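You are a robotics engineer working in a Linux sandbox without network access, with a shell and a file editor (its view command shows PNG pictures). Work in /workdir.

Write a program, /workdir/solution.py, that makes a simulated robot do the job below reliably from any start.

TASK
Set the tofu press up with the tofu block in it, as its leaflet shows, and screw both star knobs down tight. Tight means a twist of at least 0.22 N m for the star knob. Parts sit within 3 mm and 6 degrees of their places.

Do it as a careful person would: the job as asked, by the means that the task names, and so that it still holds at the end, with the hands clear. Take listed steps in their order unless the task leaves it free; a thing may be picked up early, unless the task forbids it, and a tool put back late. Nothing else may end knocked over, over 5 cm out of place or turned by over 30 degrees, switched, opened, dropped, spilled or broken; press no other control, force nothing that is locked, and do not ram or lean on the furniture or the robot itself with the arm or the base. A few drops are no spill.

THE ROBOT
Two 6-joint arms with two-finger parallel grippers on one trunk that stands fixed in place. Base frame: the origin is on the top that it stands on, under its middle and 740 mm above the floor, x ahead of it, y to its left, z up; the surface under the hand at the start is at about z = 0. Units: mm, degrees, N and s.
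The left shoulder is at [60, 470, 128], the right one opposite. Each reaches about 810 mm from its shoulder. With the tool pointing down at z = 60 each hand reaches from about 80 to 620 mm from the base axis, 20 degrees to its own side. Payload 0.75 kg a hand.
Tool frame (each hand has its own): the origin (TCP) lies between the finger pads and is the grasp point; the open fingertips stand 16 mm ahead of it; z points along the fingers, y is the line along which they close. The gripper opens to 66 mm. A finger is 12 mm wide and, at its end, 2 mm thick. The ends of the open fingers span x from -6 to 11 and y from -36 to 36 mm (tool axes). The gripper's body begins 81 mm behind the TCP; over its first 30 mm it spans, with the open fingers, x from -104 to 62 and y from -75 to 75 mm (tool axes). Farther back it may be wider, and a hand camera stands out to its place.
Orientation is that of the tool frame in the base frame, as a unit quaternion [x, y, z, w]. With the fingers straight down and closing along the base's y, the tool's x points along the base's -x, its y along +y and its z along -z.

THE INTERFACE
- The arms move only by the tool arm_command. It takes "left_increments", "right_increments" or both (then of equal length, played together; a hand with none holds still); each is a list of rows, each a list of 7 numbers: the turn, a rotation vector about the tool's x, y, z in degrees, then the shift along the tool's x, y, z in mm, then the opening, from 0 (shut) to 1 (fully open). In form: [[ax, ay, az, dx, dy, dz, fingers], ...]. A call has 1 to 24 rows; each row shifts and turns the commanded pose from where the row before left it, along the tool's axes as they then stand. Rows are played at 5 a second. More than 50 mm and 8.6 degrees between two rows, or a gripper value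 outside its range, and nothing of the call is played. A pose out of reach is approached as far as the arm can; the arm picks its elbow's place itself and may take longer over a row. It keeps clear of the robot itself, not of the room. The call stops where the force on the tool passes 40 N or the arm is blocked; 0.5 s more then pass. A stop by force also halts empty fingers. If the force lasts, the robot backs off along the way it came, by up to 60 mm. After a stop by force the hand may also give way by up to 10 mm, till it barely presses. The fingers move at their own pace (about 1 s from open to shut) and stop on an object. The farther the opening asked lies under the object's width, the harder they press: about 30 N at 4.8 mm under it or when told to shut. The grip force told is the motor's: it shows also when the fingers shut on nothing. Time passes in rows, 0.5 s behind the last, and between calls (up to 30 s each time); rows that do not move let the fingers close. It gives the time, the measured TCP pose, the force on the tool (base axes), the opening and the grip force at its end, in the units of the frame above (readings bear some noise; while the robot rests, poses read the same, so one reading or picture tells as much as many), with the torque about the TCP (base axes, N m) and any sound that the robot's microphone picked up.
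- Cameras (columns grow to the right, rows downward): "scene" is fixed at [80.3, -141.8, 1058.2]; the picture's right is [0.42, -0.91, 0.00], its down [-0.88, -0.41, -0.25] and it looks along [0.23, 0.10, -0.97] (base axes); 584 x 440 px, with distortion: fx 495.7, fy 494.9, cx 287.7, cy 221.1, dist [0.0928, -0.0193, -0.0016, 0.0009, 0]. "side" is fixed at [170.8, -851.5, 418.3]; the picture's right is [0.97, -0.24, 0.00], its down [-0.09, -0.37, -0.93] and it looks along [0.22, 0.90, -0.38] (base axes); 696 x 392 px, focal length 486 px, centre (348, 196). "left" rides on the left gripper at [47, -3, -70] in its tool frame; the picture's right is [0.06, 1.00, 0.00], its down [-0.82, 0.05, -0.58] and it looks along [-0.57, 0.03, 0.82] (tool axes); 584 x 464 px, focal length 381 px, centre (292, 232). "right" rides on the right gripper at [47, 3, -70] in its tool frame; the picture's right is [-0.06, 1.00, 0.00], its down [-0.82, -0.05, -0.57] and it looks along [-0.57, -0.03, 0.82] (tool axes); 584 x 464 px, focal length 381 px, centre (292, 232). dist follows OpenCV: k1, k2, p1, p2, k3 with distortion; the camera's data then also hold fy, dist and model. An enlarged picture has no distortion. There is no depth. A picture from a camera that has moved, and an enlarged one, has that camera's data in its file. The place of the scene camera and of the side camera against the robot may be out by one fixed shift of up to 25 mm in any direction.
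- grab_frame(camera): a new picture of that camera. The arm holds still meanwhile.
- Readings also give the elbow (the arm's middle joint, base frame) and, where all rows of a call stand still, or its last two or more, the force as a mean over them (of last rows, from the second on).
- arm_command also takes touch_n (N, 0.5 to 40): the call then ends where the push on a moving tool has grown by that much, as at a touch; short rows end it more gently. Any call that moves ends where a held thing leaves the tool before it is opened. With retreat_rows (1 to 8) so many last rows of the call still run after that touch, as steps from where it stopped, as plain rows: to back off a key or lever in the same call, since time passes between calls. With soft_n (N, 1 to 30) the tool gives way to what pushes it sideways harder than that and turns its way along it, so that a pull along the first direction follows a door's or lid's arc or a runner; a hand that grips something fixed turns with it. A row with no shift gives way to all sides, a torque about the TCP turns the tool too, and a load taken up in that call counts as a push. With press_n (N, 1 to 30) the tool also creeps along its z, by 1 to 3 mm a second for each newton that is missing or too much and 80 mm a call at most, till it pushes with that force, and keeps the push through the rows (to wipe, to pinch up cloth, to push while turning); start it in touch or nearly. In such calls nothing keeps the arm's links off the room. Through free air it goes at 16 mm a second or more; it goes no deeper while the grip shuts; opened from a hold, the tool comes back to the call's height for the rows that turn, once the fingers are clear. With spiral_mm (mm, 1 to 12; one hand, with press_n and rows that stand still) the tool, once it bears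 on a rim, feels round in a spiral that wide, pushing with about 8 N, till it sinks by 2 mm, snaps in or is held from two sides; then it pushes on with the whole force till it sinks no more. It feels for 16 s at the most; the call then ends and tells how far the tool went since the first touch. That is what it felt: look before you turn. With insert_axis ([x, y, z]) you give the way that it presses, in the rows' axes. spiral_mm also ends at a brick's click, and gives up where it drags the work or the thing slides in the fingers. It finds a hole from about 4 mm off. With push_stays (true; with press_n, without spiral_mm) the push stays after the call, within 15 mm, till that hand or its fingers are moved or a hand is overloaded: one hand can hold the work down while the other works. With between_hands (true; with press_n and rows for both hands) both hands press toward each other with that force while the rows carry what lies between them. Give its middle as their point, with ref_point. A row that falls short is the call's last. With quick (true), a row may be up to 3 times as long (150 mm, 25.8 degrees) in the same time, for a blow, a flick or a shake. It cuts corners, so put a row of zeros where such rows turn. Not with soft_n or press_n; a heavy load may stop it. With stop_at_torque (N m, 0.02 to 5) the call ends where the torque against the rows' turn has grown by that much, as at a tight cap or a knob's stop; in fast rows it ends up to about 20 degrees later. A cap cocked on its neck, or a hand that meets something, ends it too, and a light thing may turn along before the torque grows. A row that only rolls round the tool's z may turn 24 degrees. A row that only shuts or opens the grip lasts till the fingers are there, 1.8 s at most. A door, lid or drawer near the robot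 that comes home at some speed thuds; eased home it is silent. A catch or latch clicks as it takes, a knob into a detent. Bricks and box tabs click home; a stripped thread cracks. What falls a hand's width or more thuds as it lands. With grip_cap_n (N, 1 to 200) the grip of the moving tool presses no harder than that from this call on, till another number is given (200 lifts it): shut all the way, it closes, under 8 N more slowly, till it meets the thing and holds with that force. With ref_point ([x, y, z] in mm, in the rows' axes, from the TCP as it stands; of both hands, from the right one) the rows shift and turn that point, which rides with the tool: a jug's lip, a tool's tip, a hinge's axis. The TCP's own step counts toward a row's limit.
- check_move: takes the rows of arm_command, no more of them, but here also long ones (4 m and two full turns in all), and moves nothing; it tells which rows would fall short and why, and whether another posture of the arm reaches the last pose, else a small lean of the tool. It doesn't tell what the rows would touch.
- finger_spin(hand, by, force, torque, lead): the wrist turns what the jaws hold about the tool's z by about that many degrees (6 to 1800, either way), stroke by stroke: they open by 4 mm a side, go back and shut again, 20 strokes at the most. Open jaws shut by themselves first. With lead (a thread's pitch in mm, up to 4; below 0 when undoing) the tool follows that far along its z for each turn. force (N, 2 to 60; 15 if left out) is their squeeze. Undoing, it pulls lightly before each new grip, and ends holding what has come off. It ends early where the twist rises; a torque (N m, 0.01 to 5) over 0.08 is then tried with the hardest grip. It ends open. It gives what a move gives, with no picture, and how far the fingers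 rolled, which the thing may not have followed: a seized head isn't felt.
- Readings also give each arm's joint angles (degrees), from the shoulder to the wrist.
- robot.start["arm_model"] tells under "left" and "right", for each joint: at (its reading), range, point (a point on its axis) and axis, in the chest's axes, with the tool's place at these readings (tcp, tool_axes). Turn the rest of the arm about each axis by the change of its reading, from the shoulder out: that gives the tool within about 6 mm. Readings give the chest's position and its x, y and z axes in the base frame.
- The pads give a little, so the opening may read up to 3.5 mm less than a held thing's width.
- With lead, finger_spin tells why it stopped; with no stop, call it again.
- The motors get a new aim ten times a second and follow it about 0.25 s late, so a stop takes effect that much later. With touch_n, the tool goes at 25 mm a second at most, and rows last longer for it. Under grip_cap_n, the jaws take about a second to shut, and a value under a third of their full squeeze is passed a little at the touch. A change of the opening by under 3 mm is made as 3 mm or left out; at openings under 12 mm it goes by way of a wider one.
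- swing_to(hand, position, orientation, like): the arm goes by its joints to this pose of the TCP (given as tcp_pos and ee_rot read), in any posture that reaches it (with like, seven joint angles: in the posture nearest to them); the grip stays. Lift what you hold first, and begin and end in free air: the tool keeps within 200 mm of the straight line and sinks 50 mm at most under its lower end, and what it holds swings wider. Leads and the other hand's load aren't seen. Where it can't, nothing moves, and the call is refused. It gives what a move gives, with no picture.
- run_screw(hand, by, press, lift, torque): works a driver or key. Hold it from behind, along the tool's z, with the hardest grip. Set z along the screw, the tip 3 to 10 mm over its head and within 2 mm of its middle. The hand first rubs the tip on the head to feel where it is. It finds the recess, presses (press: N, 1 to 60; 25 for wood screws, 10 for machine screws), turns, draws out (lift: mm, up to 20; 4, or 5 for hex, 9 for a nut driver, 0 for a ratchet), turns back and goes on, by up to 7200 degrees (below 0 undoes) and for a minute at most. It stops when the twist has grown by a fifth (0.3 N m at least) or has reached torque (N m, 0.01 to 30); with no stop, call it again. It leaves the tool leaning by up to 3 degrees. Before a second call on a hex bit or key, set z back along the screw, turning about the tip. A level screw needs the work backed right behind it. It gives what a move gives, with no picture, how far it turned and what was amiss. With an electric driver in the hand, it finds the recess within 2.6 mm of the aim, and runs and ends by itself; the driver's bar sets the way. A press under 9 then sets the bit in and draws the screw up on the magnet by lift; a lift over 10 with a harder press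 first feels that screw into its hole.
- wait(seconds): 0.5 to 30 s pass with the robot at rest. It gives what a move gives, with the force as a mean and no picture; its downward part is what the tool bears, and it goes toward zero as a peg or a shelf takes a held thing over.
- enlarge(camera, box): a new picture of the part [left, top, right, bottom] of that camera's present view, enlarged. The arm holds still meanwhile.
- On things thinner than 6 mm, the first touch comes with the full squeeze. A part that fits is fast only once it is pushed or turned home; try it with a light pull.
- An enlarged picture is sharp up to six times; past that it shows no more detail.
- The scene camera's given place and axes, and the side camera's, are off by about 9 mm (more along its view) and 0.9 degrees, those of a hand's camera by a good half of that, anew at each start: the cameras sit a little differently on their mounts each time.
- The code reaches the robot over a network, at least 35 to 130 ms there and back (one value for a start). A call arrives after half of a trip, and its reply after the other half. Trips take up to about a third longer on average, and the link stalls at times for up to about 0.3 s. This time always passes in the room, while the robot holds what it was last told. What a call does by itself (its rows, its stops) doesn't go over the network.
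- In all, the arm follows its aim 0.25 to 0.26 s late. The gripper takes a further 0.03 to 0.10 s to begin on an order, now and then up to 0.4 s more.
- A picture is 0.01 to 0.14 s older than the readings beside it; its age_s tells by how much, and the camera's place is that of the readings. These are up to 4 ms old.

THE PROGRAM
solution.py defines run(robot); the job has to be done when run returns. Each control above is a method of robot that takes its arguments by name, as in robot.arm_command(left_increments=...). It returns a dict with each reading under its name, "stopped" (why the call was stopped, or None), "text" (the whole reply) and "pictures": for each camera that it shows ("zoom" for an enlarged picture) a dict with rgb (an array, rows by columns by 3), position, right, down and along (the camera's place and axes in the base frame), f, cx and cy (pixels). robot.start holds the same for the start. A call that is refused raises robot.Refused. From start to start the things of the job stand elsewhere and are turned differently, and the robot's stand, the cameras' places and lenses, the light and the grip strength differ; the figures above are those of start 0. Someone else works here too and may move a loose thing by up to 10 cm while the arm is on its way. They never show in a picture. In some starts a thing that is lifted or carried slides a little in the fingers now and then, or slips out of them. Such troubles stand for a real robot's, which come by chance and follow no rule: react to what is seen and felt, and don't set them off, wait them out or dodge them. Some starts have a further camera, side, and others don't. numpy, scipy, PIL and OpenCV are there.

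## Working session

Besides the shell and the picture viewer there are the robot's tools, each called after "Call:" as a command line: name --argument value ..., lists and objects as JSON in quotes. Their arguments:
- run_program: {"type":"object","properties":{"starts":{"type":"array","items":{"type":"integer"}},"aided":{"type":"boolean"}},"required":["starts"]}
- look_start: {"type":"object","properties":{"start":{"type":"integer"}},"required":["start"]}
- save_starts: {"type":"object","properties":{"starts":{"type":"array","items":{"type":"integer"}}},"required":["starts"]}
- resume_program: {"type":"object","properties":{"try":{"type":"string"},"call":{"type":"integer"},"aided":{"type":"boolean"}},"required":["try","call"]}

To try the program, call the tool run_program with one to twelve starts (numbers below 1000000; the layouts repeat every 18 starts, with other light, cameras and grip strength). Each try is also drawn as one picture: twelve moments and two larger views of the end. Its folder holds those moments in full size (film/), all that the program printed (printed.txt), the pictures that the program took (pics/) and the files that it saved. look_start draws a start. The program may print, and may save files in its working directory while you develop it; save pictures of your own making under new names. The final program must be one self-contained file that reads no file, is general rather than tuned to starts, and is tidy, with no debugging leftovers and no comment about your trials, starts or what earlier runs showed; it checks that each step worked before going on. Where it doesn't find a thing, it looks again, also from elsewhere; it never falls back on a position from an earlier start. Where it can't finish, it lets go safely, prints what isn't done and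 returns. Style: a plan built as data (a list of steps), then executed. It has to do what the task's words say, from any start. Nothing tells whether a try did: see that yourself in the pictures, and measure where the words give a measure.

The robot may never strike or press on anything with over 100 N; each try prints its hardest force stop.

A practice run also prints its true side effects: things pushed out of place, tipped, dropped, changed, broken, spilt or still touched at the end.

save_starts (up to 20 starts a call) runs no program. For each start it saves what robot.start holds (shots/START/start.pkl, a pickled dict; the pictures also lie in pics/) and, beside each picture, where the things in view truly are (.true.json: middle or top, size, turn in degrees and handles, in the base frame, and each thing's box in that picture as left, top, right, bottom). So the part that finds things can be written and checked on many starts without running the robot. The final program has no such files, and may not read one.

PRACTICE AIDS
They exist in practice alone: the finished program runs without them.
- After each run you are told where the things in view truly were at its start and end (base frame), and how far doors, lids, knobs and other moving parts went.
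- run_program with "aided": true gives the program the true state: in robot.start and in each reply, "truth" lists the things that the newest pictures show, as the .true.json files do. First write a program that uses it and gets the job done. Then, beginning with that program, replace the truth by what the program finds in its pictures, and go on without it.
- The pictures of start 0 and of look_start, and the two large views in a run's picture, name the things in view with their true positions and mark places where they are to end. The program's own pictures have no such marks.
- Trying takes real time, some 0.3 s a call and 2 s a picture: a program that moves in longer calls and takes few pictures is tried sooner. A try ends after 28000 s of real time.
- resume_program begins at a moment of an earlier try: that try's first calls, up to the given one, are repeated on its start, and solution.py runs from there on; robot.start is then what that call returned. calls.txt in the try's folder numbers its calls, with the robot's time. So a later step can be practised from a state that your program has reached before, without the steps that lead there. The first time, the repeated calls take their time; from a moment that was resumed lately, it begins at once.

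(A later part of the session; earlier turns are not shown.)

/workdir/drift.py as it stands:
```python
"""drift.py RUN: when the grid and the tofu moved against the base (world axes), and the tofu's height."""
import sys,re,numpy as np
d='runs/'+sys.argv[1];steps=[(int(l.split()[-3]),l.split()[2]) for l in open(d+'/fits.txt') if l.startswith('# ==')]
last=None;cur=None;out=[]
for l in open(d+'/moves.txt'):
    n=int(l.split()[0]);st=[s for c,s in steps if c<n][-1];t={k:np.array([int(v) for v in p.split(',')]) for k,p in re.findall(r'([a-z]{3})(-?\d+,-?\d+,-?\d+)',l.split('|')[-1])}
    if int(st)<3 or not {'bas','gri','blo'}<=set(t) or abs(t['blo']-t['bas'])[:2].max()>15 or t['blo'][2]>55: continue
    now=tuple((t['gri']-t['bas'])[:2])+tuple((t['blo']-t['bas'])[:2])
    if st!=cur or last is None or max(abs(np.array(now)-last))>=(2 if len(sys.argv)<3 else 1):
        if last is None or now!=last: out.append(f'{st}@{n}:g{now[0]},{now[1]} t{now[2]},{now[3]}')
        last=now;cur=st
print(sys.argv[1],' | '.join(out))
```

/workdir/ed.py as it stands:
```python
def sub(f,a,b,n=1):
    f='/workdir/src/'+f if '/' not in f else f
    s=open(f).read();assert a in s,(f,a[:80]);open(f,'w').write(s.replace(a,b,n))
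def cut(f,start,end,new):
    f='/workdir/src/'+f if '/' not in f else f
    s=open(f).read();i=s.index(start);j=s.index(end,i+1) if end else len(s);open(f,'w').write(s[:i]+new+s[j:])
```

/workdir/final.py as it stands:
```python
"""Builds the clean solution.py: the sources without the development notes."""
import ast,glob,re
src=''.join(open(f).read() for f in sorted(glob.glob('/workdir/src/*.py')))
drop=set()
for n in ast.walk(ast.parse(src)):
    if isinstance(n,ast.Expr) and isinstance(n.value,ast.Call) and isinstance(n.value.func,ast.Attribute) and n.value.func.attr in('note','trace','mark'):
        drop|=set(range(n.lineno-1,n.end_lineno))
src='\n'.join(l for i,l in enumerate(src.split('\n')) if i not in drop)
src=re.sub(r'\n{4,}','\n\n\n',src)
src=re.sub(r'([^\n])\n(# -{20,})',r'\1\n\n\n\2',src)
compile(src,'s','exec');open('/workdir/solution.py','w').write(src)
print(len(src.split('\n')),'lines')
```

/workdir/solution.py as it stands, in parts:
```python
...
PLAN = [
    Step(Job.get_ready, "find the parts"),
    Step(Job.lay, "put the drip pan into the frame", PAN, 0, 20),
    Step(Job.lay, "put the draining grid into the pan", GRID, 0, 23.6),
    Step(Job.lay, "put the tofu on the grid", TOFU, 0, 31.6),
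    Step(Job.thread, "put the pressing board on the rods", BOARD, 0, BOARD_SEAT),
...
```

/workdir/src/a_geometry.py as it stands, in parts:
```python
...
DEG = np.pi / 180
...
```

```bash
cd /workdir && cat src/j_knobs.py; cat exp/dev.py exp/run.py; cat ev.py
```

```text
# ---------------------------------------------------------------- screwing the knobs down

THREAD_PITCH, NOTCH, KNOB_GAP = 1.25, 36 * DEG, 56
SNUG, FIRM, TIGHT = 0.16, 0.37, 0.46  # N m as the wrist reads them, which is with its own friction
HELD_DOWN = 2.8  # mm; the tofu springs back from twice as much
NUDGES = [((52, 16, 26), np.outer([-8.5, -2], X)), ((-52, 16, 26), np.outer([8.5, 2], X)),
          ((0, 0, 24), np.outer([7.5, -7.5, 7.5, 0], Y))]  # where on the board the open fingers go, and how they shift

Stroke = namedtuple("Stroke", "cost hold angle hands")


class Fitter(Builder):
    def knob_on(self, rod):
        return next(part for part, step in self.seated.items() if part.kind is KNOB and step.rod == rod)

    def strokes(self, arm, knob):
        """The turns that the arm can give the knob, the best first; each has its hold at the anticlockwise end."""
        options = []
        for lean in range(0, 31, 6):
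            holds = [Hold(0, arm, grip, tool_in_part(grip, lean * DEG)) for grip in KNOB.grips[::-1]]
            hands = [Body(hand_shape(KNOB_GAP), knob.pose @ hold.local) for hold in holds]
            postures = [Posture(arm.shoulder, hand.pose) for hand in hands]
            free = [posture.strain() < 0.97 and self.room(arm, posture.tool, 54, [knob], alone=True) > 8 for posture in postures]
            for first, count in itertools.product(range(10), range(1, 7)):
                way = np.arange(first, first + count + 1) % 10
                if all(free[k] for k in way) and np.all(np.diff([postures[k].roll for k in way]) > 0):
                    cost = lean / 12 + 6 / count + max(postures[k].strain() for k in way) ** 4
                    options.append(Stroke(cost, holds[first], count * NOTCH, [hands[k] for k in way]))
        return sorted(options, key=lambda stroke: stroke.cost)

    def wind(self, arm, axis, angle, shift=np.zeros(3), **options):
        """Turns the tool clockwise about the upright line through a point, which meanwhile shifts by so much."""
        count = int(abs(angle) / (7.5 * DEG)) + 1
        poses = [shifted(turned_about(arm.pose, -Z * angle * share, axis), shift * share)
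                 for share in np.linspace(0, 1, count + 1)[1:]]
        return self.follow(arm, poses, **options)

    def track_knob(self, arm, knob):
        """Measures the knob on its rod, and with it where the press now stands."""
        whole = self.view(arm)
        for part in self.landmarks():
            part.loosen(spread(0, 0.5, 1.0, 0) if part is self.base else spread(0.2, 0.2, 0.3, 0.7))
            if self.shows(part, whole):
                self.observe(part, whole, least=0.45)
        view, start, near = self.close_up(arm, whole, knob.outline_points(), 30), knob.pose, spread(1, 12, 2, 2)
        if self.observe(knob, view, near=near):
            return
        for (least, play), angle in itertools.product(((0.55, 2), (0.4, 0.3)), (24, -24, 0)):
            knob.put(start @ flat(0, 0, angle * DEG), spread(0.7, 12, 0.5, play), self.base)
            if self.observe(knob, view, least, near):
                return
        raise Setback("the star knob is not where it was")

    def pull_tight(self, arm, knob, steps):
        """Turns the gripped knob on by small steps; says whether it bore the full twist, or all that the grip gives."""
        peak = 0.0
        for _ in range(steps):
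            self.wind(arm, knob.pose[:3, 3], 2 * DEG)
            peak = max(peak, -arm.twist)
            self.note("    pull", round(arm.gap, 1), round(arm.twist, 2))
            if peak > TIGHT or (peak > FIRM and -arm.twist < peak - 0.18):
                return True
        return False

    def grip_knob(self, arm):
        self.set_fingers(arm, 0)
        if abs(arm.gap - KNOB.grips[0].width + 2.5) > 3:
            self.note("  NOTE gap", arm.gap, arm.force)
            self.set_fingers(arm, KNOB_GAP)
            raise Setback("the fingers missed the star knob")

    def turn_once(self, arm, knob, angle):
        """Grips the knob, turns it once and lets go; gives the angle turned and whether the knob has stopped."""
        self.grip_knob(arm)
        start, axis = arm.pose, knob.pose[:3, 3]
        drift = (axis - apply(self.stand, knob.local[:3, 3])) * [1, 1, 0]
        shift = -unit(drift) * np.clip(0.4 * (norm(drift) - 4), 0, 3) - Z * THREAD_PITCH * angle / (2 * np.pi)
        if angle > 0:
            reply = self.wind(arm, axis, angle, shift, stop_at_torque=SNUG, **self.pressing(arm, 2))
            self.note("  NOTE after", step_between(start, arm.pose)[3:], arm.force, reply["stopped"])
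            stopped = bool(reply["stopped"] or -arm.twist > SNUG) and self.pull_tight(arm, knob, 20)
        else:
            stopped = self.wind(arm, axis, angle, shift)["stopped"]
        turned = wrap(yaw_of(start) - yaw_of(arm.pose) - angle / 2) + angle / 2
        self.note("  turned", round(turned / DEG), stopped, round(arm.twist, 2), "other", self.other(arm).force[2], round(self.other(arm).pose[2, 3], 1), "z", round(knob.local[2, 3], 1), "base", self.base.pose[:2, 3], round(yaw_of(self.base.pose) / DEG, 1), self.heights())
        self.set_fingers(arm, KNOB_GAP)
        self.note("  NOTE open", step_between(start, arm.pose)[3:], arm.force)
        local = flat(np.sign(knob.local[0, 3]) * ROD_AT, 0, yaw_of(knob.local) - turned,
                     knob.local[2, 3] - THREAD_PITCH * turned / (2 * np.pi))
        knob.put(self.base.pose @ local, spread(0.7, 5, 0.3, 0.7), self.base)
        return turned, stopped

    def screw(self, knob, stroke, sense, height):
        """Turns the knob down past this height, or up where the sense is -1; says whether it stopped before."""
        hold, angle = stroke.hold, sense * stroke.angle
        arm, facing = hold.arm, yaw_of(knob.local) + min(angle, 0)

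        def goal():
            spin = facing + wrap(yaw_of(knob.local) - facing, NOTCH)
            return frame(self.base.pose[:3, :3] @ turn(Z * spin), knob.pose[:3, 3]) @ hold.local

        self.note("stroke", arm.name, angle / DEG, "lean", -np.arcsin(hold.local[2, 0]) / DEG)
        self.travel(arm, shifted(goal(), Z * 35))
        self.track_knob(arm, knob)
        self.set_fingers(arm, KNOB_GAP)
        self.steer(arm, goal, (20, 10, 3))
        for _ in range(int(12 * 2 * np.pi / abs(angle))):
            self.track_knob(arm, knob)
            if (height - knob.local[2, 3]) * angle > 0:
                return False
            self.settle(arm, goal(), within=1.0, rounds=5)
            turned, stopped = self.turn_once(arm, knob, angle)
            if stopped:
                return True
            self.wind(arm, knob.pose[:3, 3], wrap(yaw_of(arm.pose) - yaw_of(goal()) + turned) - turned)
        raise Setback("the star knob does not follow its thread")

    def run_down(self, step):
        """Brings the knob to just over its sleeve, from above or, where it has gone too far, from below."""
        knob = self.knob_on(step.rod)
        for sense, height in ((-1, KNOB_SEAT + 0.6), (1, KNOB_SEAT + 1.6)):
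            if (knob.local[2, 3] - height) * sense > 0.4:
                stroke = cheapest(stroke for arm in self.arms for stroke in self.strokes(arm, knob))
                if stroke is None:
                    raise Setback("no hand can turn the star knob")
                self.park(self.other(stroke.hold.arm))
                self.screw(knob, stroke, sense, height)
                self.leave(stroke.hold.arm, KNOB_GAP)
        if abs(knob.local[2, 3] - KNOB_SEAT - 1) > 1.6:
            raise Setback("the star knob sticks on its rod")

    def pressing_poses(self, arm, rod):
        """Where the shut fingers can bear on the board's handle, well away from this rod, as (cost, pose), the best first."""
        tips = finger_shape(0).corners
        spot, axis = apply(self.base.pose, (-rod * 28, 0, BOARD_SEAT + BOARD.height)), apply(self.base.pose, X * rod * ROD_AT)
        options = []
        for toward, lean, roll in itertools.product(range(0, 360, 20), (14, 24, 34, 44, 52), range(0, 360, 30)):
            rot = pointing_down(toward * DEG, lean * DEG) @ turn(Z * roll * DEG)
            pose = frame(rot, spot - rot @ tips[(tips @ rot[2]).argmin()])
            near = np.linalg.norm(apply(pose, hand_shape(0).cloud)[:, :2] - axis[:2], axis=1).min()
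            options.append((self.effort(arm, [pose, shifted(pose, Z * LIFT)]) + max(0, 115 - near) / 6 + lean / 30, pose))
        for cost, pose in sorted(options, key=lambda option: option[0]):
            if cost < np.inf and self.room(arm, shifted(pose, -Z * HELD_DOWN), 0, [self.board], alone=True) > 9:
                yield cost, pose

    def teamwork(self, knob, rod):
        """The best stroke of one hand on the knob together with a pose in which the other holds the board down."""
        best = (np.inf, None, None)
        for arm in self.arms:
            strokes = self.strokes(arm, knob)
            for cost, pose in itertools.islice(self.pressing_poses(self.other(arm), rod), 150):
                if not strokes or cost + strokes[0].cost >= best[0]:
                    break
                helper = Body(hand_shape(0), pose)
                apart = functools.cache(lambda hand: self.apart(arm, hand, helper))
                for stroke in itertools.takewhile(lambda stroke: cost + stroke.cost < best[0], strokes):
                    room = min(map(apart, stroke.hands))
                    if room > 8:
                        best = cheapest([best, (cost + stroke.cost + 2 * max(0, 1 - room / 30), stroke, pose)])
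        if best[1] is None:
            raise Setback("the hands cannot both get at the press")
        self.note("team", best[1].hold.arm.name, round(best[0], 1))
        return best[1:]

    def gauge(self, arm):
        """Measures the board's height; gives how far it lies under its seat at each rod."""
        whole = self.view(arm)
        self.base.loosen(spread(0, 0.2, 0.5, 0))
        self.board.loosen(spread(0.8, 0.2, 0.4, 2.5))
        if not (self.observe(self.base, whole, least=0.45) and self.observe(self.board, whole, least=0.45)):
            raise Setback("the press is not where it was")
        return self.board_sink()

    def hold_board(self, arm, pose, rod):
        """Presses the board down with one hand, under the other's eye; says whether it gave way at this rod."""
        watcher, local = self.other(arm), inverse(self.base.pose) @ pose

        def goal():
            return self.base.pose @ local

        self.park(watcher)
        self.set_fingers(arm, 0)
        self.travel(arm, shifted(goal(), Z * LIFT))
        self.sight(arm, [arm])
        self.watch(watcher, [self.board, self.base], self.board.pose[:3, 3])
        self.gauge(watcher)
        self.steer(arm, goal, (20, 10, 5))
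        self.settle(arm, shifted(goal(), Z * 3), rounds=5)
        for _ in range(30):
            sink = self.gauge(watcher)
            self.note("  NOTE press", np.array(list(sink.values())), arm.pose[:3, 3] - goal()[:3, 3], arm.force, (inverse(self.base.pose) @ self.board.pose @ flat(0, 0))[:2, 3], self.heights())
            if sink[rod] > HELD_DOWN or sink[-rod] > max(sink[rod], 0) + 3 or arm.force[2] > BEARING:
                break
            self.follow(arm, [shifted(arm.pose, -Z * 1.5)])
        return sink[rod] > HELD_DOWN / 2

    def nudge(self, arm, point):
        """Moves the tool sideways to the point, or until it is resisted."""
        for _ in range(10):
            way = (point - arm.pose[:3, 3]) * [1, 1, 0.3]
            if norm(way[:2]) < 1.2 or arm.force[:2] @ unit(way[:2]) < -BEARING:
                break
            self.follow(arm, [shifted(arm.pose, unit(way) * min(norm(way), 3))])

    def free_board(self):
        """Nudges the board's handle from all sides, so that the board drops off the shoulders under the rods' threads."""
        self.clear_hands()
        for tip, shifts in NUDGES:
            hold = self.best_hold(self.board, self.board.pose, LIFT, choices=grips([tip], (0, 180), 6))
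            if hold.arm:
                self.note("hold nudge", hold.arm.name, round(hold.cost, 2), hold.grip.facing / DEG, "lean", round(-np.arcsin(hold.local[2, 0]) / DEG))
                self.park(self.other(hold.arm))
                self.reach_for(self.board, hold)
                for shift in shifts:
                    self.nudge(hold.arm, apply(self.board.pose, hold.local[:3, 3] + shift))
                self.rise(hold.arm, 45)

    def tighten(self, step):
        """Screws the knob tight while the other hand holds the board down, and tries it again with the board let go."""
        knob = self.knob_on(step.rod)
        self.run_down(step)
        stroke, pose = self.teamwork(knob, step.rod)
        arm, helper = stroke.hold.arm, self.other(stroke.hold.arm)
        if not self.hold_board(helper, pose, step.rod):
            self.free_board()
            raise Setback("the board catches on a rod")
        stopped = self.screw(knob, stroke, 1, KNOB_SEAT - 1.5)
        self.rise(helper, 30)
        if stopped:
            self.grip_knob(arm)
            stopped = self.pull_tight(arm, knob, 8)
        self.leave(arm, KNOB_GAP)
        self.track_knob(arm, knob)
        self.park_both()
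        self.set_fingers(helper, FULL_GAP)
        self.note("  NOTE tight", stopped, knob.local[2, 3], self.heights())
        if not stopped or knob.local[2, 3] > KNOB_SEAT + 2:
            raise Setback("the star knob is not tight on its seat")
import time,pickle,sys
np.set_printoptions(precision=2,suppress=True,linewidth=170)
def draw(view,bodies,others=(),within=1.5):
    im=(view.rgb*view.tint).clip(0,255).astype(np.uint8)[:,:,::-1].copy()
    for b in bodies:
        o=Outline(view,b,others)
        if not len(o): continue
        for p,a in zip(o.pixels,o.agreement(within)):
            cv2.circle(im,tuple(int(round(v*16)) for v in p),14,(255,60,0) if a else (0,0,255),-1,cv2.LINE_AA,4)
    return im
NFIT=[0];LOGF=open("fits.txt","w")
def trace(self,part,view,fit,good):
    s=step_between(fit.expected,fit.pose);NFIT[0]+=1
    cam=view.eye.parent.name if view.eye.parent else 'scene'
    LOGF.write(f"fit{NFIT[0]:03d} {cam} {part.name} {'ok' if good else 'BAD'} sh {fit.share:.2f} n {fit.count} sur {fit.surprise:.1f} rot {s[:3]/DEG} pos {s[3:]}{true_of(self,part,fit)}\n");LOGF.flush()
    cv2.imwrite(f'fit{NFIT[0]:03d}.jpg',draw(view,[Body(part.shape,fit.pose)],self.screens(part,view.eye)),[cv2.IMWRITE_JPEG_QUALITY,80])
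Rig.trace=trace
def note(self,*w):
    print(*w);LOGF.write('# '+' '.join(map(str,w))+'\n');LOGF.flush()
Rig.note=note

def true_of(g,part,fit):
    r=getattr(g.robot,'last',None)
    if not r or part is g.leaflet: return ''
    t=r['truth'];t=t['things'] if isinstance(t,dict) else t
    c=apply(fit.pose,Z*part.kind.height/2)
    t=[x for x in t if x['name']=={'base':'press base'}.get(part.name,part.name)]
    if not t: return ''
    x=min(t,key=lambda x:norm(c-x['centre']))
    return f" TRUE-est {(x['centre']-c).round()} tilt {x.get('tilt')}"+(f" {x['size']}" if part.kind is TOFU else '')

def heights(self):
    r=getattr(self.robot,'last',None)
    if not r: return ''
    t=r['truth'];t=t['things'] if isinstance(t,dict) else t
    return ' '.join(x['name'].split()[-1][:3]+'%d'%x['foot_top_z'][0] for x in t if x['name'].split()[-1] in('board','sleeve','knob'))
Rig.heights=heights
import json,traceback,base64,zlib,os
NAMES={'base':'press base','leaflet':'tofu press leaflet'}
RESUME=None
MOVES=open("moves.txt","w")
def rel(r):
    if not r: return ''
    t=r['truth'];t=t['things'] if isinstance(t,dict) else t
    return ' '.join(x['name'].split()[-1][:3]+'%d,%d,%d'%tuple(x['centre'])+('/%d'%x['yaw'] if x['name']=='press base' else '') for x in t if x['name'] in('press base','drip pan','draining grid','tofu block','pressing board'))
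class Counted:
    def __init__(s,robot,n=0): s.robot=robot;s.n=n;s.start=robot.start;s.Refused=robot.Refused;s.last=None
    def __getattr__(s,k):
        f=getattr(s.robot,k)
        def g(**a):
            s.n+=1;r=f(**a)
            if 'truth' in r and r['truth']: s.last=r
            if k=='arm_command':
                h='left' if 'left_increments' in a else 'right';rows=np.array(a[h+'_increments']);R=Rotation.from_quat(r[h+'_ee_rot']).as_matrix()
                MOVES.write(f"{s.n} f{NFIT[0]} {h[0]} rows {len(rows)} d {(R@rows[:,3:6].sum(0)).round(1)} r {rows[:,:3].sum(0).round(1)} {[o for o in a if 'incr' not in o]} -> {np.array(r[h+'_tcp_pos'])} F {np.array(r[h+'_contact_force'])} gap {r[h+'_finger_gap']} j {np.array(r[h+'_joint angles']).round()} {r['stopped'] or ''} {r.get('sound') or ''} | {rel(s.last)}\n");MOVES.flush()
            return r
        return g
def snapshot(g):
    nodes=[g.scene]+g.inventory+[n for a in g.arms for n in(a.camera,a.fingers)]
    start={k:v for k,v in g.robot.start.items() if k not in('pictures','truth')}
    start['pictures']={c:{k:v for k,v in p.items() if k!='rgb'} for c,p in g.robot.start['pictures'].items()}
    return dict(stand=g.stand,n=g.robot.n,start=start,cov=g.belief.cov,locals=[n.local for n in nodes],child=[p.parent is g.base for p in g.inventory],found=[p.found for p in g.inventory],
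        arms=[(a.offset,a.slack,a.read,a.gap,a.opening) for a in g.arms],seated={(st.kind.name,st.rod):g.inventory.index(p) for p,st in g.seated.items()})
def restore(robot,d):
    r=Counted(robot,d['n']);r.start=d['start'];g=Job(r)
    nodes=[g.scene]+g.inventory+[n for a in g.arms for n in(a.camera,a.fingers)]
    for n,l in zip(nodes,d['locals']): n.local=l
    for p,c,f in zip(g.inventory,d['child'],d['found']): p.parent=g.base if c else None;p.found=f
    for a,v in zip(g.arms,d['arms']): a.offset,a.slack,a.read,a.gap,a.opening=v;a.correct(0,0)
    g.belief.cov=d['cov'];g.seated={g.inventory[i]:next(st for st in PLAN if st.kind and (st.kind.name,st.rod)==k) for k,i in d['seated'].items()}
    g.stand=d.get('stand',g.base.pose)
    g.call('wait',seconds=0.5)
    return g
def carry_from(g,first):
    import inspect
    src=CARRY.replace('at, setbacks, trouble, shaken = 0,','at, setbacks, trouble, shaken = %d,'%first)
    ns=dict(globals());exec(src,ns)
    return ns['carry_out'](g,PLAN)
CARRY=None
def run(robot):
    first=0
    if RESUME: first,d=pickle.loads(zlib.decompress(base64.b64decode(RESUME)));g=restore(robot,d);first+='v2' not in d
    else: g=Job(Counted(robot))
    try:
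        def mark(at,step,shaken):
            i=[st.words for st in PLAN].index(step.words)
            if not shaken:
                pickle.dump((i,dict(snapshot(g),v2=1)),open(f'state{i}.pkl','wb'))
                g.note('==',i,step.words,'call',g.robot.n,'cpu',round(time.process_time()))
        g.mark=mark
        undone,trouble=carry_from(g,first)
        if undone: g.note('GAVE UP');g.give_up()
        else: g.note('DONE')
    except Exception: traceback.print_exc(file=sys.stdout,limit=-3)
    g.robot.grab_frame(camera='scene');json.dump(g.robot.last and g.robot.last['truth'],open('end.json','w'));print(' '*2500)
"""ev.py RUNPREFIX: one line for each try: outcome, errors of the parts against the base, setbacks."""
import sys,glob,json,re,numpy as np
Z={'drip pan':31,'draining grid':42.6,'tofu block':52.6,'pressing board':90.6,'steel collar':91.6,'spacer sleeve':107.6,'star knob':130.3}
for d in sorted(glob.glob(f'/workdir/runs/{sys.argv[1]}*'),key=lambda s:int(s.split('start')[-1])):
    try: log=open(d+'/fits.txt').read()
    except Exception: log=''
    out=d.split('/')[-1]+(' DONE' if '# DONE' in log else ' GAVEUP' if 'GAVE UP' in log else ' CRASH')
    try:
        t=json.load(open(d+'/end.json'));t=t['things'] if isinstance(t,dict) else t
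        b=[x for x in t if x['name']=='press base'][0];a=np.radians(b['yaw']);R=np.array([[np.cos(a),np.sin(a)],[-np.sin(a),np.cos(a)]])
        for x in t:
            if x['name'] in Z:
                p=R@(np.array(x['centre'][:2])-b['centre'][:2]);r=x['name'].split()[-1] in('collar','sleeve','knob')
                if r: p[0]=abs(p[0])-90
                e=np.hypot(*p);dz=x['centre'][2]-Z[x['name']];y=0 if r else abs((x['yaw']-b['yaw']+90)%180-90)
                if e>2.2 or abs(dz)>1.2 or y>2.5 or x['tilt']>2: out+=f" [{x['name'].split()[-1]} {e:.1f} dz{dz:.1f} y{y:.0f} t{x['tilt']}]"
    except Exception as e: out+=' (no truth)'
    step='';ev=[]
    for l in log.split('\n'):
        if l.startswith('# =='): step=l.split()[2];calls=l.split()[-3]
        if 'Setback' in l: ev.append(step+':'+l[11:].replace('the ','')[:48])
    homes=log.count('NOTE home');felt=log.count('  felt')
    print(out,'calls',calls if step else '','home',homes,'felt',felt,'|','; '.join(ev))
    p=open(d+'/printed.txt').read()
    if 'Traceback' in p: print('   ',' / '.join(l.strip()[:130] for l in p[p.index('Traceback'):].split('\n')[1:] if l.strip(' ~^'))[-600:])
```

```bash
cd /workdir && python3 - <<'E'
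from ed import *
import re
s=open('src/a_geometry.py').read()
doc='''"""Sets up the tofu press with the tofu block in it and screws both star knobs tight.

Shapes of the parts are matched to the edges in the pictures, and one Kalman filter learns from these matches where
the parts are and how far the arms and the cameras stand off their readings. The job itself is PLAN, at the end of
the file: each step checks its own result and is done again, after a fresh look round, where it did not work.

Lengths are in mm, forces in N and angles in radians unless they are multiplied by DEG. A pose is a 4 x 4 matrix.
"""
'''
if not s.startswith('"""'): open('src/a_geometry.py','w').write(doc+s)
E
python3 final.py; python3 -m pyflakes solution.py 2>&1 | head; python3 -m pycodestyle --version; awk 'length>130' solution.py | wc -l; grep -n "note\|trace\|traceback" solution.py; ls runs/075_start112 | grep -v fit | head -40; python3 drift.py 075_start112 1 | head -80
```

```text
2165 lines
python3.13: No module named pyflakes
5
419:        return float(np.sqrt(np.trace(np.linalg.inv(jacobian.T @ jacobian))))
1110:        return float(np.sqrt(np.trace(jacobian @ self.belief.cov @ jacobian.T)))
calls.txt
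end.json
film
film.png
moves.txt
pics
printed.txt
solution.py
state0.pkl
state1.pkl
state10.pkl
state11.pkl
state12.pkl
state13.pkl
state14.pkl
state15.pkl
state2.pkl
state3.pkl
state4.pkl
state5.pkl
state6.pkl
state7.pkl
state8.pkl
state9.pkl
075_start112 3@242:g1,0 t1,-1 | 3@250:g1,0 t0,-1 | 4@337:g1,1 t0,-1 | 9@660:g1,0 t0,-1 | 10@713:g0,1 t0,-1 | 14@1055:g0,1 t0,0 | 14@1057:g0,1 t-1,-1 | 14@1073:g0,1 t-1,0 | 14@1140:g0,2 t-1,1 | 14@1203:g0,2 t-2,1 | 14@1204:g-1,2 t-2,1 | 14@1216:g-1,2 t-2,2
python3.13: No module named pycodestyle
```

View /workdir/start0/pics/000_side.png

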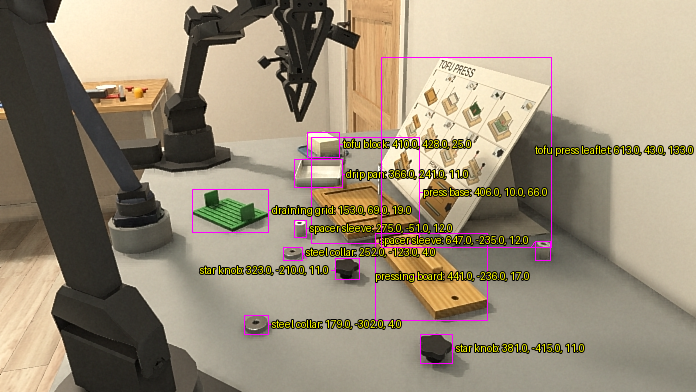

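```bash
cd /workdir && cat kt mv; ./kt 075_start112 190 | tail -75
```

```text
#!/bin/bash
grep "turned\|== \|stroke\|Setback\|NOTE\|pull\|felt" runs/$1/fits.txt | sed 's/  */ /g; s/other \([^ ]*\) [^ ]* z / o\1 z/; s/sle[0-9]* //g; s/np.float64(\(-\?[0-9]*\.[0-9]\)[0-9e-]*)/\1/g; s/# turned /T/; s/False/F/; s/\([0-9]\.[0-9][0-9]\)[0-9]*/\1/g; s/base //; s/# NOTE //; s/None//; s/\[ /[/g; s/ \]/]/g' | cut -c1-${2:-130} | awk '/pull/{printf "(%s %s)",$3,$4;next}/^after|^T/{printf "%s ",$0;next}{print}'
sed 's/ *$//' runs/$1/printed.txt | grep -A12 Traceback | grep -v '^ *[~^]*$' | cut -c1-200
#!/bin/bash
# mv RUN from to: compact moves
awk -v a=$2 -v b=$3 '$1>=a && $1<=b' runs/$1/moves.txt | sed 's/  */ /g; s/\[ /[/g; s/ \]/]/g; s/ r \[[^]]*\]//; s/ j \[[^]]*\]//; s/ \[\] / /; s/rows //; s/bas[^ ]* //; s/pan[^ ]* //; s/ f[0-9]* / /' | cut -c1-${4:-170}
# == 5 put a steel collar on the first rod call 345 cpu 34
# Setback: the steel collar is not where it was
# == 6 put a steel collar on the second rod call 428 cpu 41
# == 7 put a spacer sleeve on the first rod call 479 cpu 45
# == 8 put a spacer sleeve on the second rod call 531 cpu 50
# == 9 put a star knob on the first rod call 624 cpu 67
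# == 10 run the first knob down to its sleeve call 676 cpu 70
# stroke right 216.0 lean -0.0
after [1.57 -1.24 -0.57] [2.1 0.9 2.6]  T216 F -0.05  o-0.3 z127.3 [393.11 0.35] -66.6 boa74 kno0 kno127 open [0.97 -0.44 -0.54] [-0.1 1.2 1.3]
after [0.95 -1.31 -0.52] [0.4 0.7 6.7]  T216 F -0.09  o1.1 z127.8 [393.67 0.64] -66.6 boa74 kno0 kno126 open [1.46 -0.72 -0.82] [0.1 0.2 1.4]
after [1.24 -1.16 -1.19] [-6.9 -5.8 1.6]  T215 F -0.06  o0.6 z126.6 [393.82 0.57] -66.6 boa74 kno0 kno125 open [2.35 0.34 -1.48] [1.7 0.9 1.6]
after [1.95 -1.77 -1.45] [-1.4 -1.8 8.9]  T216 F -0.06  o-0.5 z125.4 [393.68 0.37] -67.0 boa74 kno0 kno124 open [2.65 -1.08 -3.65] [-0.1 -0.2 0.9]
after [-0.25 -0.09 -1.26] [0.4 -1.6 8.1]  T216 F -0.04  o0.2 z124.4 [393.66 0.22] -66.9 boa74 kno0 kno124 open [-0.15 0.61 -3.74] [0.7 0.7 1.]
after [-0.19 -0.38 -0.76] [-3.6 -3. -1.2]  T216 F -0.01  o-0.2 z124.0 [393.77 -0.21] -66.9 boa74 kno0 kno123 open [0.32 0.22 -0.86] [4. 3.5 1.1]
after [2.94 -2.13 -1.6] [1.1 0.2 2.]  T216 F -0.08  o0.4 z123.1 [393.7 -0.02] -66.9 boa74 kno0 kno122 open [2.44 -1.82 -1.57] [-1.5 -1.9 -1.8]
after [0.88 -1. -1.01] [-1.1 -1.6 0.9]  T215 F -0.02  o-1.0 z122.2 [393.58 0.03] -67.1 boa74 kno0 kno121 open [0.28 -0.19 -1.08] [-0.8 -1.3 -1.5]
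after [2.01 -1.33 -1.22] [1.3 2.3 7.8]  T216 F -0.07  o0.6 z121.5 [393.6 0.12] -67.1 boa74 kno0 kno121 open [1.61 -0.63 -1.11] [-0.6 -1.3 0.8]
# == 11 put a star knob on the second rod call 797 cpu 79
# == 12 run the second knob down to its sleeve call 856 cpu 84
# stroke left 216.0 lean -0.0
after [-2.12 -1.76 -1.06] [1.9 -1.3 10.1]  T215 F -0.06  o0.2 z127.0 [393.57 0.96] -67.1 boa74 kno127 kno121 open [-3.49 -2.26 -2.01] [1. -0.3 1.7]
after [-1.11 -0.89 -1.21] [1.6 0.4 6.6]  T216 F -0.06  o0.6 z126.4 [393.56 0.86] -67.2 boa74 kno126 kno121 open [-2.58 -1.89 -1.49] [0.7 -0.7 1.3]
after [-0.82 -0.74 -1.01] [-3.3 5.2 -0.8]  T216 F -0.07  o0.1 z125.5 [393.52 1.] -67.1 boa74 kno125 kno121 open [-0.53 -0.74 -1.91] [-2.5 3.5 -0.1]
after [-0.61 -0.68 -1.14] [3.1 -3.2 2.7]  T215 F -0.03  o-0.5 z124.7 [393.43 0.96] -67.0 boa74 kno124 kno121 open [-0.52 -0.48 -1.24] [1.3 -2. 0.]
after [-0.91 -0.48 -0.89] [0.5 -0.5 7.2]  T215 F -0.05  o0.4 z124.0 [393.38 0.86] -67.1 boa74 kno124 kno121 open [-0.91 -0.58 -1.09] [1.4 -2.9 1.5]
after [-0.76 -0.93 -0.96] [0.6 -0.8 3.8]  T215 F -0.06  o-0.8 z123.2 [393.39 0.9] -67.1 boa74 kno123 kno121 open [-0.66 -0.93 -1.07] [-0.3 0. -0.1]
after [-1.73 -1.15 -0.85] [-0.3 -0.6 2.3]  T215 F -0.04  o-0.7 z122.5 [393.3 1.07] -67.1 boa74 kno122 kno121 open [-1.25 -0.64 -1.95] [3.9 -3.5 0.6]
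after [-1.95 -1.54 -1.01] [-0.3 1.5 8.8]  T216 F -0.07  o0.1 z121.8 [393.3 1.19] -67.1 boa74 kno121 kno121 open [-1.29 -2.65 -2.54] [2.6 -1.4 1.8]
# == 13 screw the first knob tight call 949 cpu 87
press [-0.31 -0.29] [0.53 0.68 1.45] [0.5 -0.8 1.1] [0.63 0.89] boa74 kno121 kno121
press [-0.33 -0.44] [0. 1.25 0.46] [0.8 0.4 1.4] [0.58 0.97] boa74 kno121 kno121
press [-0.4 -0.91] [-0.35 0.62 -0.91] [0.1 -0.4 1.2] [0.54 0.95] boa74 kno121 kno121
press [0.33 -0.24] [-0.25 0.19 -1.81] [0.1 -0.4 1.8] [0.5 1.] boa73 kno121 kno121
press [1.65 1.13] [0.33 0.28 -2.8] [0.8 -0.8 2.8] [0.44 1.05] boa72 kno121 kno121
press [2.8 2.3] [0.36 0.01 -3.99] [0.1 0.4 3.4] [0.38 1.1] boa71 kno121 kno121
# stroke right 216.0 lean -0.0
after [1.41 -0.78 -1.23] [0. 0.8 -0.7]  T215 F -0.1  o3.4 z120.8 [393.28 0.68] -67.1 boa68 kno121 kno120 open [1.81 -1.17 -1.1] [-0.1 0.7 -0.4]
after [-0.01 0.08 -0.15] [-2.5 -2.5 0.1] stopped in row 3 (right hand): the torque grew by the amount asked; the commanded pose is now the measured one (35.3 -0.05)(35.3 -0.21)(35.3 -0.23)(35.3 -0.27)(35.3 -0.29)(35.3 -0.28)(35.3 -0.35)(35.3 -0.35)(35.3 -0.33)(35.3 -0.46)T22 True -0.46  o1.7 z120.2 [393.12 0.59] -67.0 boa70 kno121 kno120 open [-0. 0.46 -0.2] [1.1 -0.1 0.1]
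(35.6 -0.33)(35.6 -0.63)tight True 119.62 boa74 kno121 kno120
# == 14 screw the second knob tight call 1017 cpu 95
press [-0.31 -0.83] [-0.16 -0.39 -0.4] [-1.2 -1.9 -1.2] [0.65 1.04] boa74 kno121 kno120
press [-0.66 -0.82] [-0.28 -0.1 -0.01] [-1.8 -1.4 -1.1] [0.76 1.13] boa74 kno121 kno120
press [-0.47 -0.66] [-0.36 0.24 0.39] [-1.2 -1.6 0.4] [0.91 1.2] boa74 kno121 kno120
press [-0.35 -0.52] [-0.46 1.74 2.01] [0.5 -0.3 0.6] [1.07 1.29] boa74 kno121 kno120
press [-0.2 -0.39] [-0.27 2.36 2.63] [-0.3 -0.7 0.4] [1.17 1.45] boa74 kno121 kno120
press [-0.26 -0.33] [-0.27 2.92 2.92] [-0.3 0.1 0.7] [1.26 1.52] boa74 kno121 kno120
press [-0.19 -0.21] [0.5 3.19 2.71] [0.2 1.3 1.5] [1.34 1.57] boa74 kno121 kno120
press [-0.08 -0.22] [0.66 3.35 0.91] [-0.2 1. 1.9] [1.39 1.62] boa74 kno121 kno120
press [0.03 -0.08] [0.58 3.52 -0.68] [-0.2 -1.1 2.2] [1.44 1.67] boa74 kno121 kno120
press [0.88 0.85] [0.71 3. -1.69] [-0.1 -0.5 3.1] [1.48 1.69] boa73 kno121 kno120
press [1.62 1.67] [0.92 3.08 -2.49] [0.8 0.2 2.9] [1.52 1.76] boa72 kno121 kno120
press [2.37 2.48] [0.93 3.2 -3.19] [-0.4 -0.5 3.2] [1.52 1.75] boa71 kno121 kno120
press [3.55 3.51] [1.34 3.41 -4.1] [0.1 0.8 3.7] [1.59 1.76] boa70 kno121 kno120
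# stroke left 216.0 lean 12.0
after [1.16 1.88 -1.68] [-5.7 6. 2.2]  T216 F 0.12  o1.8 z121.3 [392.75 0.84] -67.3 boa68 kno121 kno120 open [2.05 2.4 -4.11] [-1.6 1.9 -0.5]
after [1.73 3.18 -1.93] [-3.8 2.2 2.9]  T216 F -0.05  o1.5 z120.5 [392.83 1.05] -67.5 boa67 kno120 kno120 open [2.09 4.83 -5.53] [-3.1 3.7 -1.5]
after [-0.25 -0.03 -0.18] [-0.3 3.5 0.1] stopped in row 3 (left hand): the torque grew by the amount asked; the commanded pose is now the measured one (35.3 0.04)(35.3 -0.2)(35.3 -0.22)(35.3 -0.2)(35.3 -0.39)(35.3 -0.3)(35.3 -0.4)(35.3 -0.21)T19 True -0.21  o4.5 z119.7 [392.61 1.01] -67.5 boa70 kno120 kno120 open [-0.32 0.23 -0.21] [1.1 -1.3 0.4]
(35.3 -0.07)(35.3 -0.06)(35.3 -0.04)(35.3 -0.05)(35.3 -0.05)(35.3 -0.02)(35.3 -0.02)(35.3 -0.0)tight F 118.71 boa74 kno120 kno120
# Setback: the star knob is not tight on its seat
# stroke left -216.0 lean -0.0
T-215  0.09  o0.6 z118.8 [392.55 1.39] -67.0 boa74 kno120 kno120 open [0.66 2.39 1.71] [0.2 0.4 -2.1]
T-215  0.1  o0.1 z119.7 [392.43 1.42] -66.8 boa74 kno121 kno120 open [1.88 1.1 0.45] [1.3 -1.5 1.5]
press [-0.64 -0.47] [0.14 0.19 4.67] [-0.2 -0.8 0.9] [-0. 0.94] boa74 kno121 kno120
press [-0.41 -0.25] [0.59 -0.5 4.27] [-0.4 -0.5 0.8] [0.06 1.08] boa74 kno121 kno120
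press [-0.34 -0.21] [0.59 -1.18 2.57] [0.4 0.1 1.4] [0.14 1.18] boa74 kno121 kno120
press [-0.21 -0.17] [0.87 -0.55 0.57] [0.6 0.5 2.] [0.25 1.21] boa74 kno121 kno120
press [-0.08 0.05] [0.89 -0.89 -0.33] [-0.2 -0.3 2.4] [0.32 1.33] boa74 kno121 kno120
press [0.9 1.2] [1.42 -0.39 -1.64] [0.4 0.2 2.9] [0.39 1.38] boa72 kno121 kno120
press [1.76 2.18] [1.51 -0.55 -2.45] [0.4 0.5 3.] [0.42 1.44] boa72 kno121 kno120
press [2.72 3.16] [1.78 -0.79 -3.15] [0.7 0. 3.5] [0.48 1.5] boa71 kno121 kno120
# stroke left 216.0 lean 12.0
after [2.53 3.61 -1.58] [-4.1 6. 1.9]  T216 F -0.02  o3.8 z121.2 [392.72 1.64] -67.1 boa68 kno120 kno120 open [2.81 2.9 -2.59] [-0.3 0.9 0.7]
after [0.18 1.25 -2.24] [0.6 -0.7 7.1] stopped in row 4 (left hand): the torque grew by the amount asked; the commanded pose is now the measured one (35.3 -0.19)(35.3 -0.64)T202 True -0.64  o1.6 z120.4 [392.49 1.54] -67.2 boa69 kno120 kno120 open [-0.86 2.59 -1.96] [-2.3 2.7 -1.7]
(36.0 -0.32)(36.0 -0.54)tight True 118.91 boa74 kno120 kno120
# == 15 take the hands away call 1232 cpu 113
```

```bash
cd /workdir && cat drift.py; for r in 069 073 075; do python3 drift.py $r; done
```

```text
"""drift.py RUN: when the grid and the tofu moved against the base (world axes), and the tofu's height."""
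import sys,re,numpy as np
d='runs/'+sys.argv[1];steps=[(int(l.split()[-3]),l.split()[2]) for l in open(d+'/fits.txt') if l.startswith('# ==')]
last=None;cur=None;out=[]
for l in open(d+'/moves.txt'):
    n=int(l.split()[0]);st=[s for c,s in steps if c<n][-1];t={k:np.array([int(v) for v in p.split(',')]) for k,p in re.findall(r'([a-z]{3})(-?\d+,-?\d+,-?\d+)',l.split('|')[-1])}
    if int(st)<3 or not {'bas','gri','blo'}<=set(t) or abs(t['blo']-t['bas'])[:2].max()>15 or t['blo'][2]>55: continue
    now=tuple((t['gri']-t['bas'])[:2])+tuple((t['blo']-t['bas'])[:2])
    if st!=cur or last is None or max(abs(np.array(now)-last))>=(2 if len(sys.argv)<3 else 1):
        if last is None or now!=last: out.append(f'{st}@{n}:g{now[0]},{now[1]} t{now[2]},{now[3]}')
        last=now;cur=st
print(sys.argv[1],' | '.join(out))Traceback (most recent call last):
  File "/workdir/drift.py", line 3, in <module>
    d='runs/'+sys.argv[1];steps=[(int(l.split()[-3]),l.split()[2]) for l in open(d+'/fits.txt') if l.startswith('# ==')]
                                                                            ~~~~^^^^^^^^^^^^^^^
FileNotFoundError: [Errno 2] No such file or directory: 'runs/069/fits.txt'
Traceback (most recent call last):
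  File "/workdir/drift.py", line 3, in <module>
    d='runs/'+sys.argv[1];steps=[(int(l.split()[-3]),l.split()[2]) for l in open(d+'/fits.txt') if l.startswith('# ==')]
                                                                            ~~~~^^^^^^^^^^^^^^^
FileNotFoundError: [Errno 2] No such file or directory: 'runs/073/fits.txt'
Traceback (most recent call last):
  File "/workdir/drift.py", line 3, in <module>
    d='runs/'+sys.argv[1];steps=[(int(l.split()[-3]),l.split()[2]) for l in open(d+'/fits.txt') if l.startswith('# ==')]
                                                                            ~~~~^^^^^^^^^^^^^^^
FileNotFoundError: [Errno 2] No such file or directory: 'runs/075/fits.txt'
```

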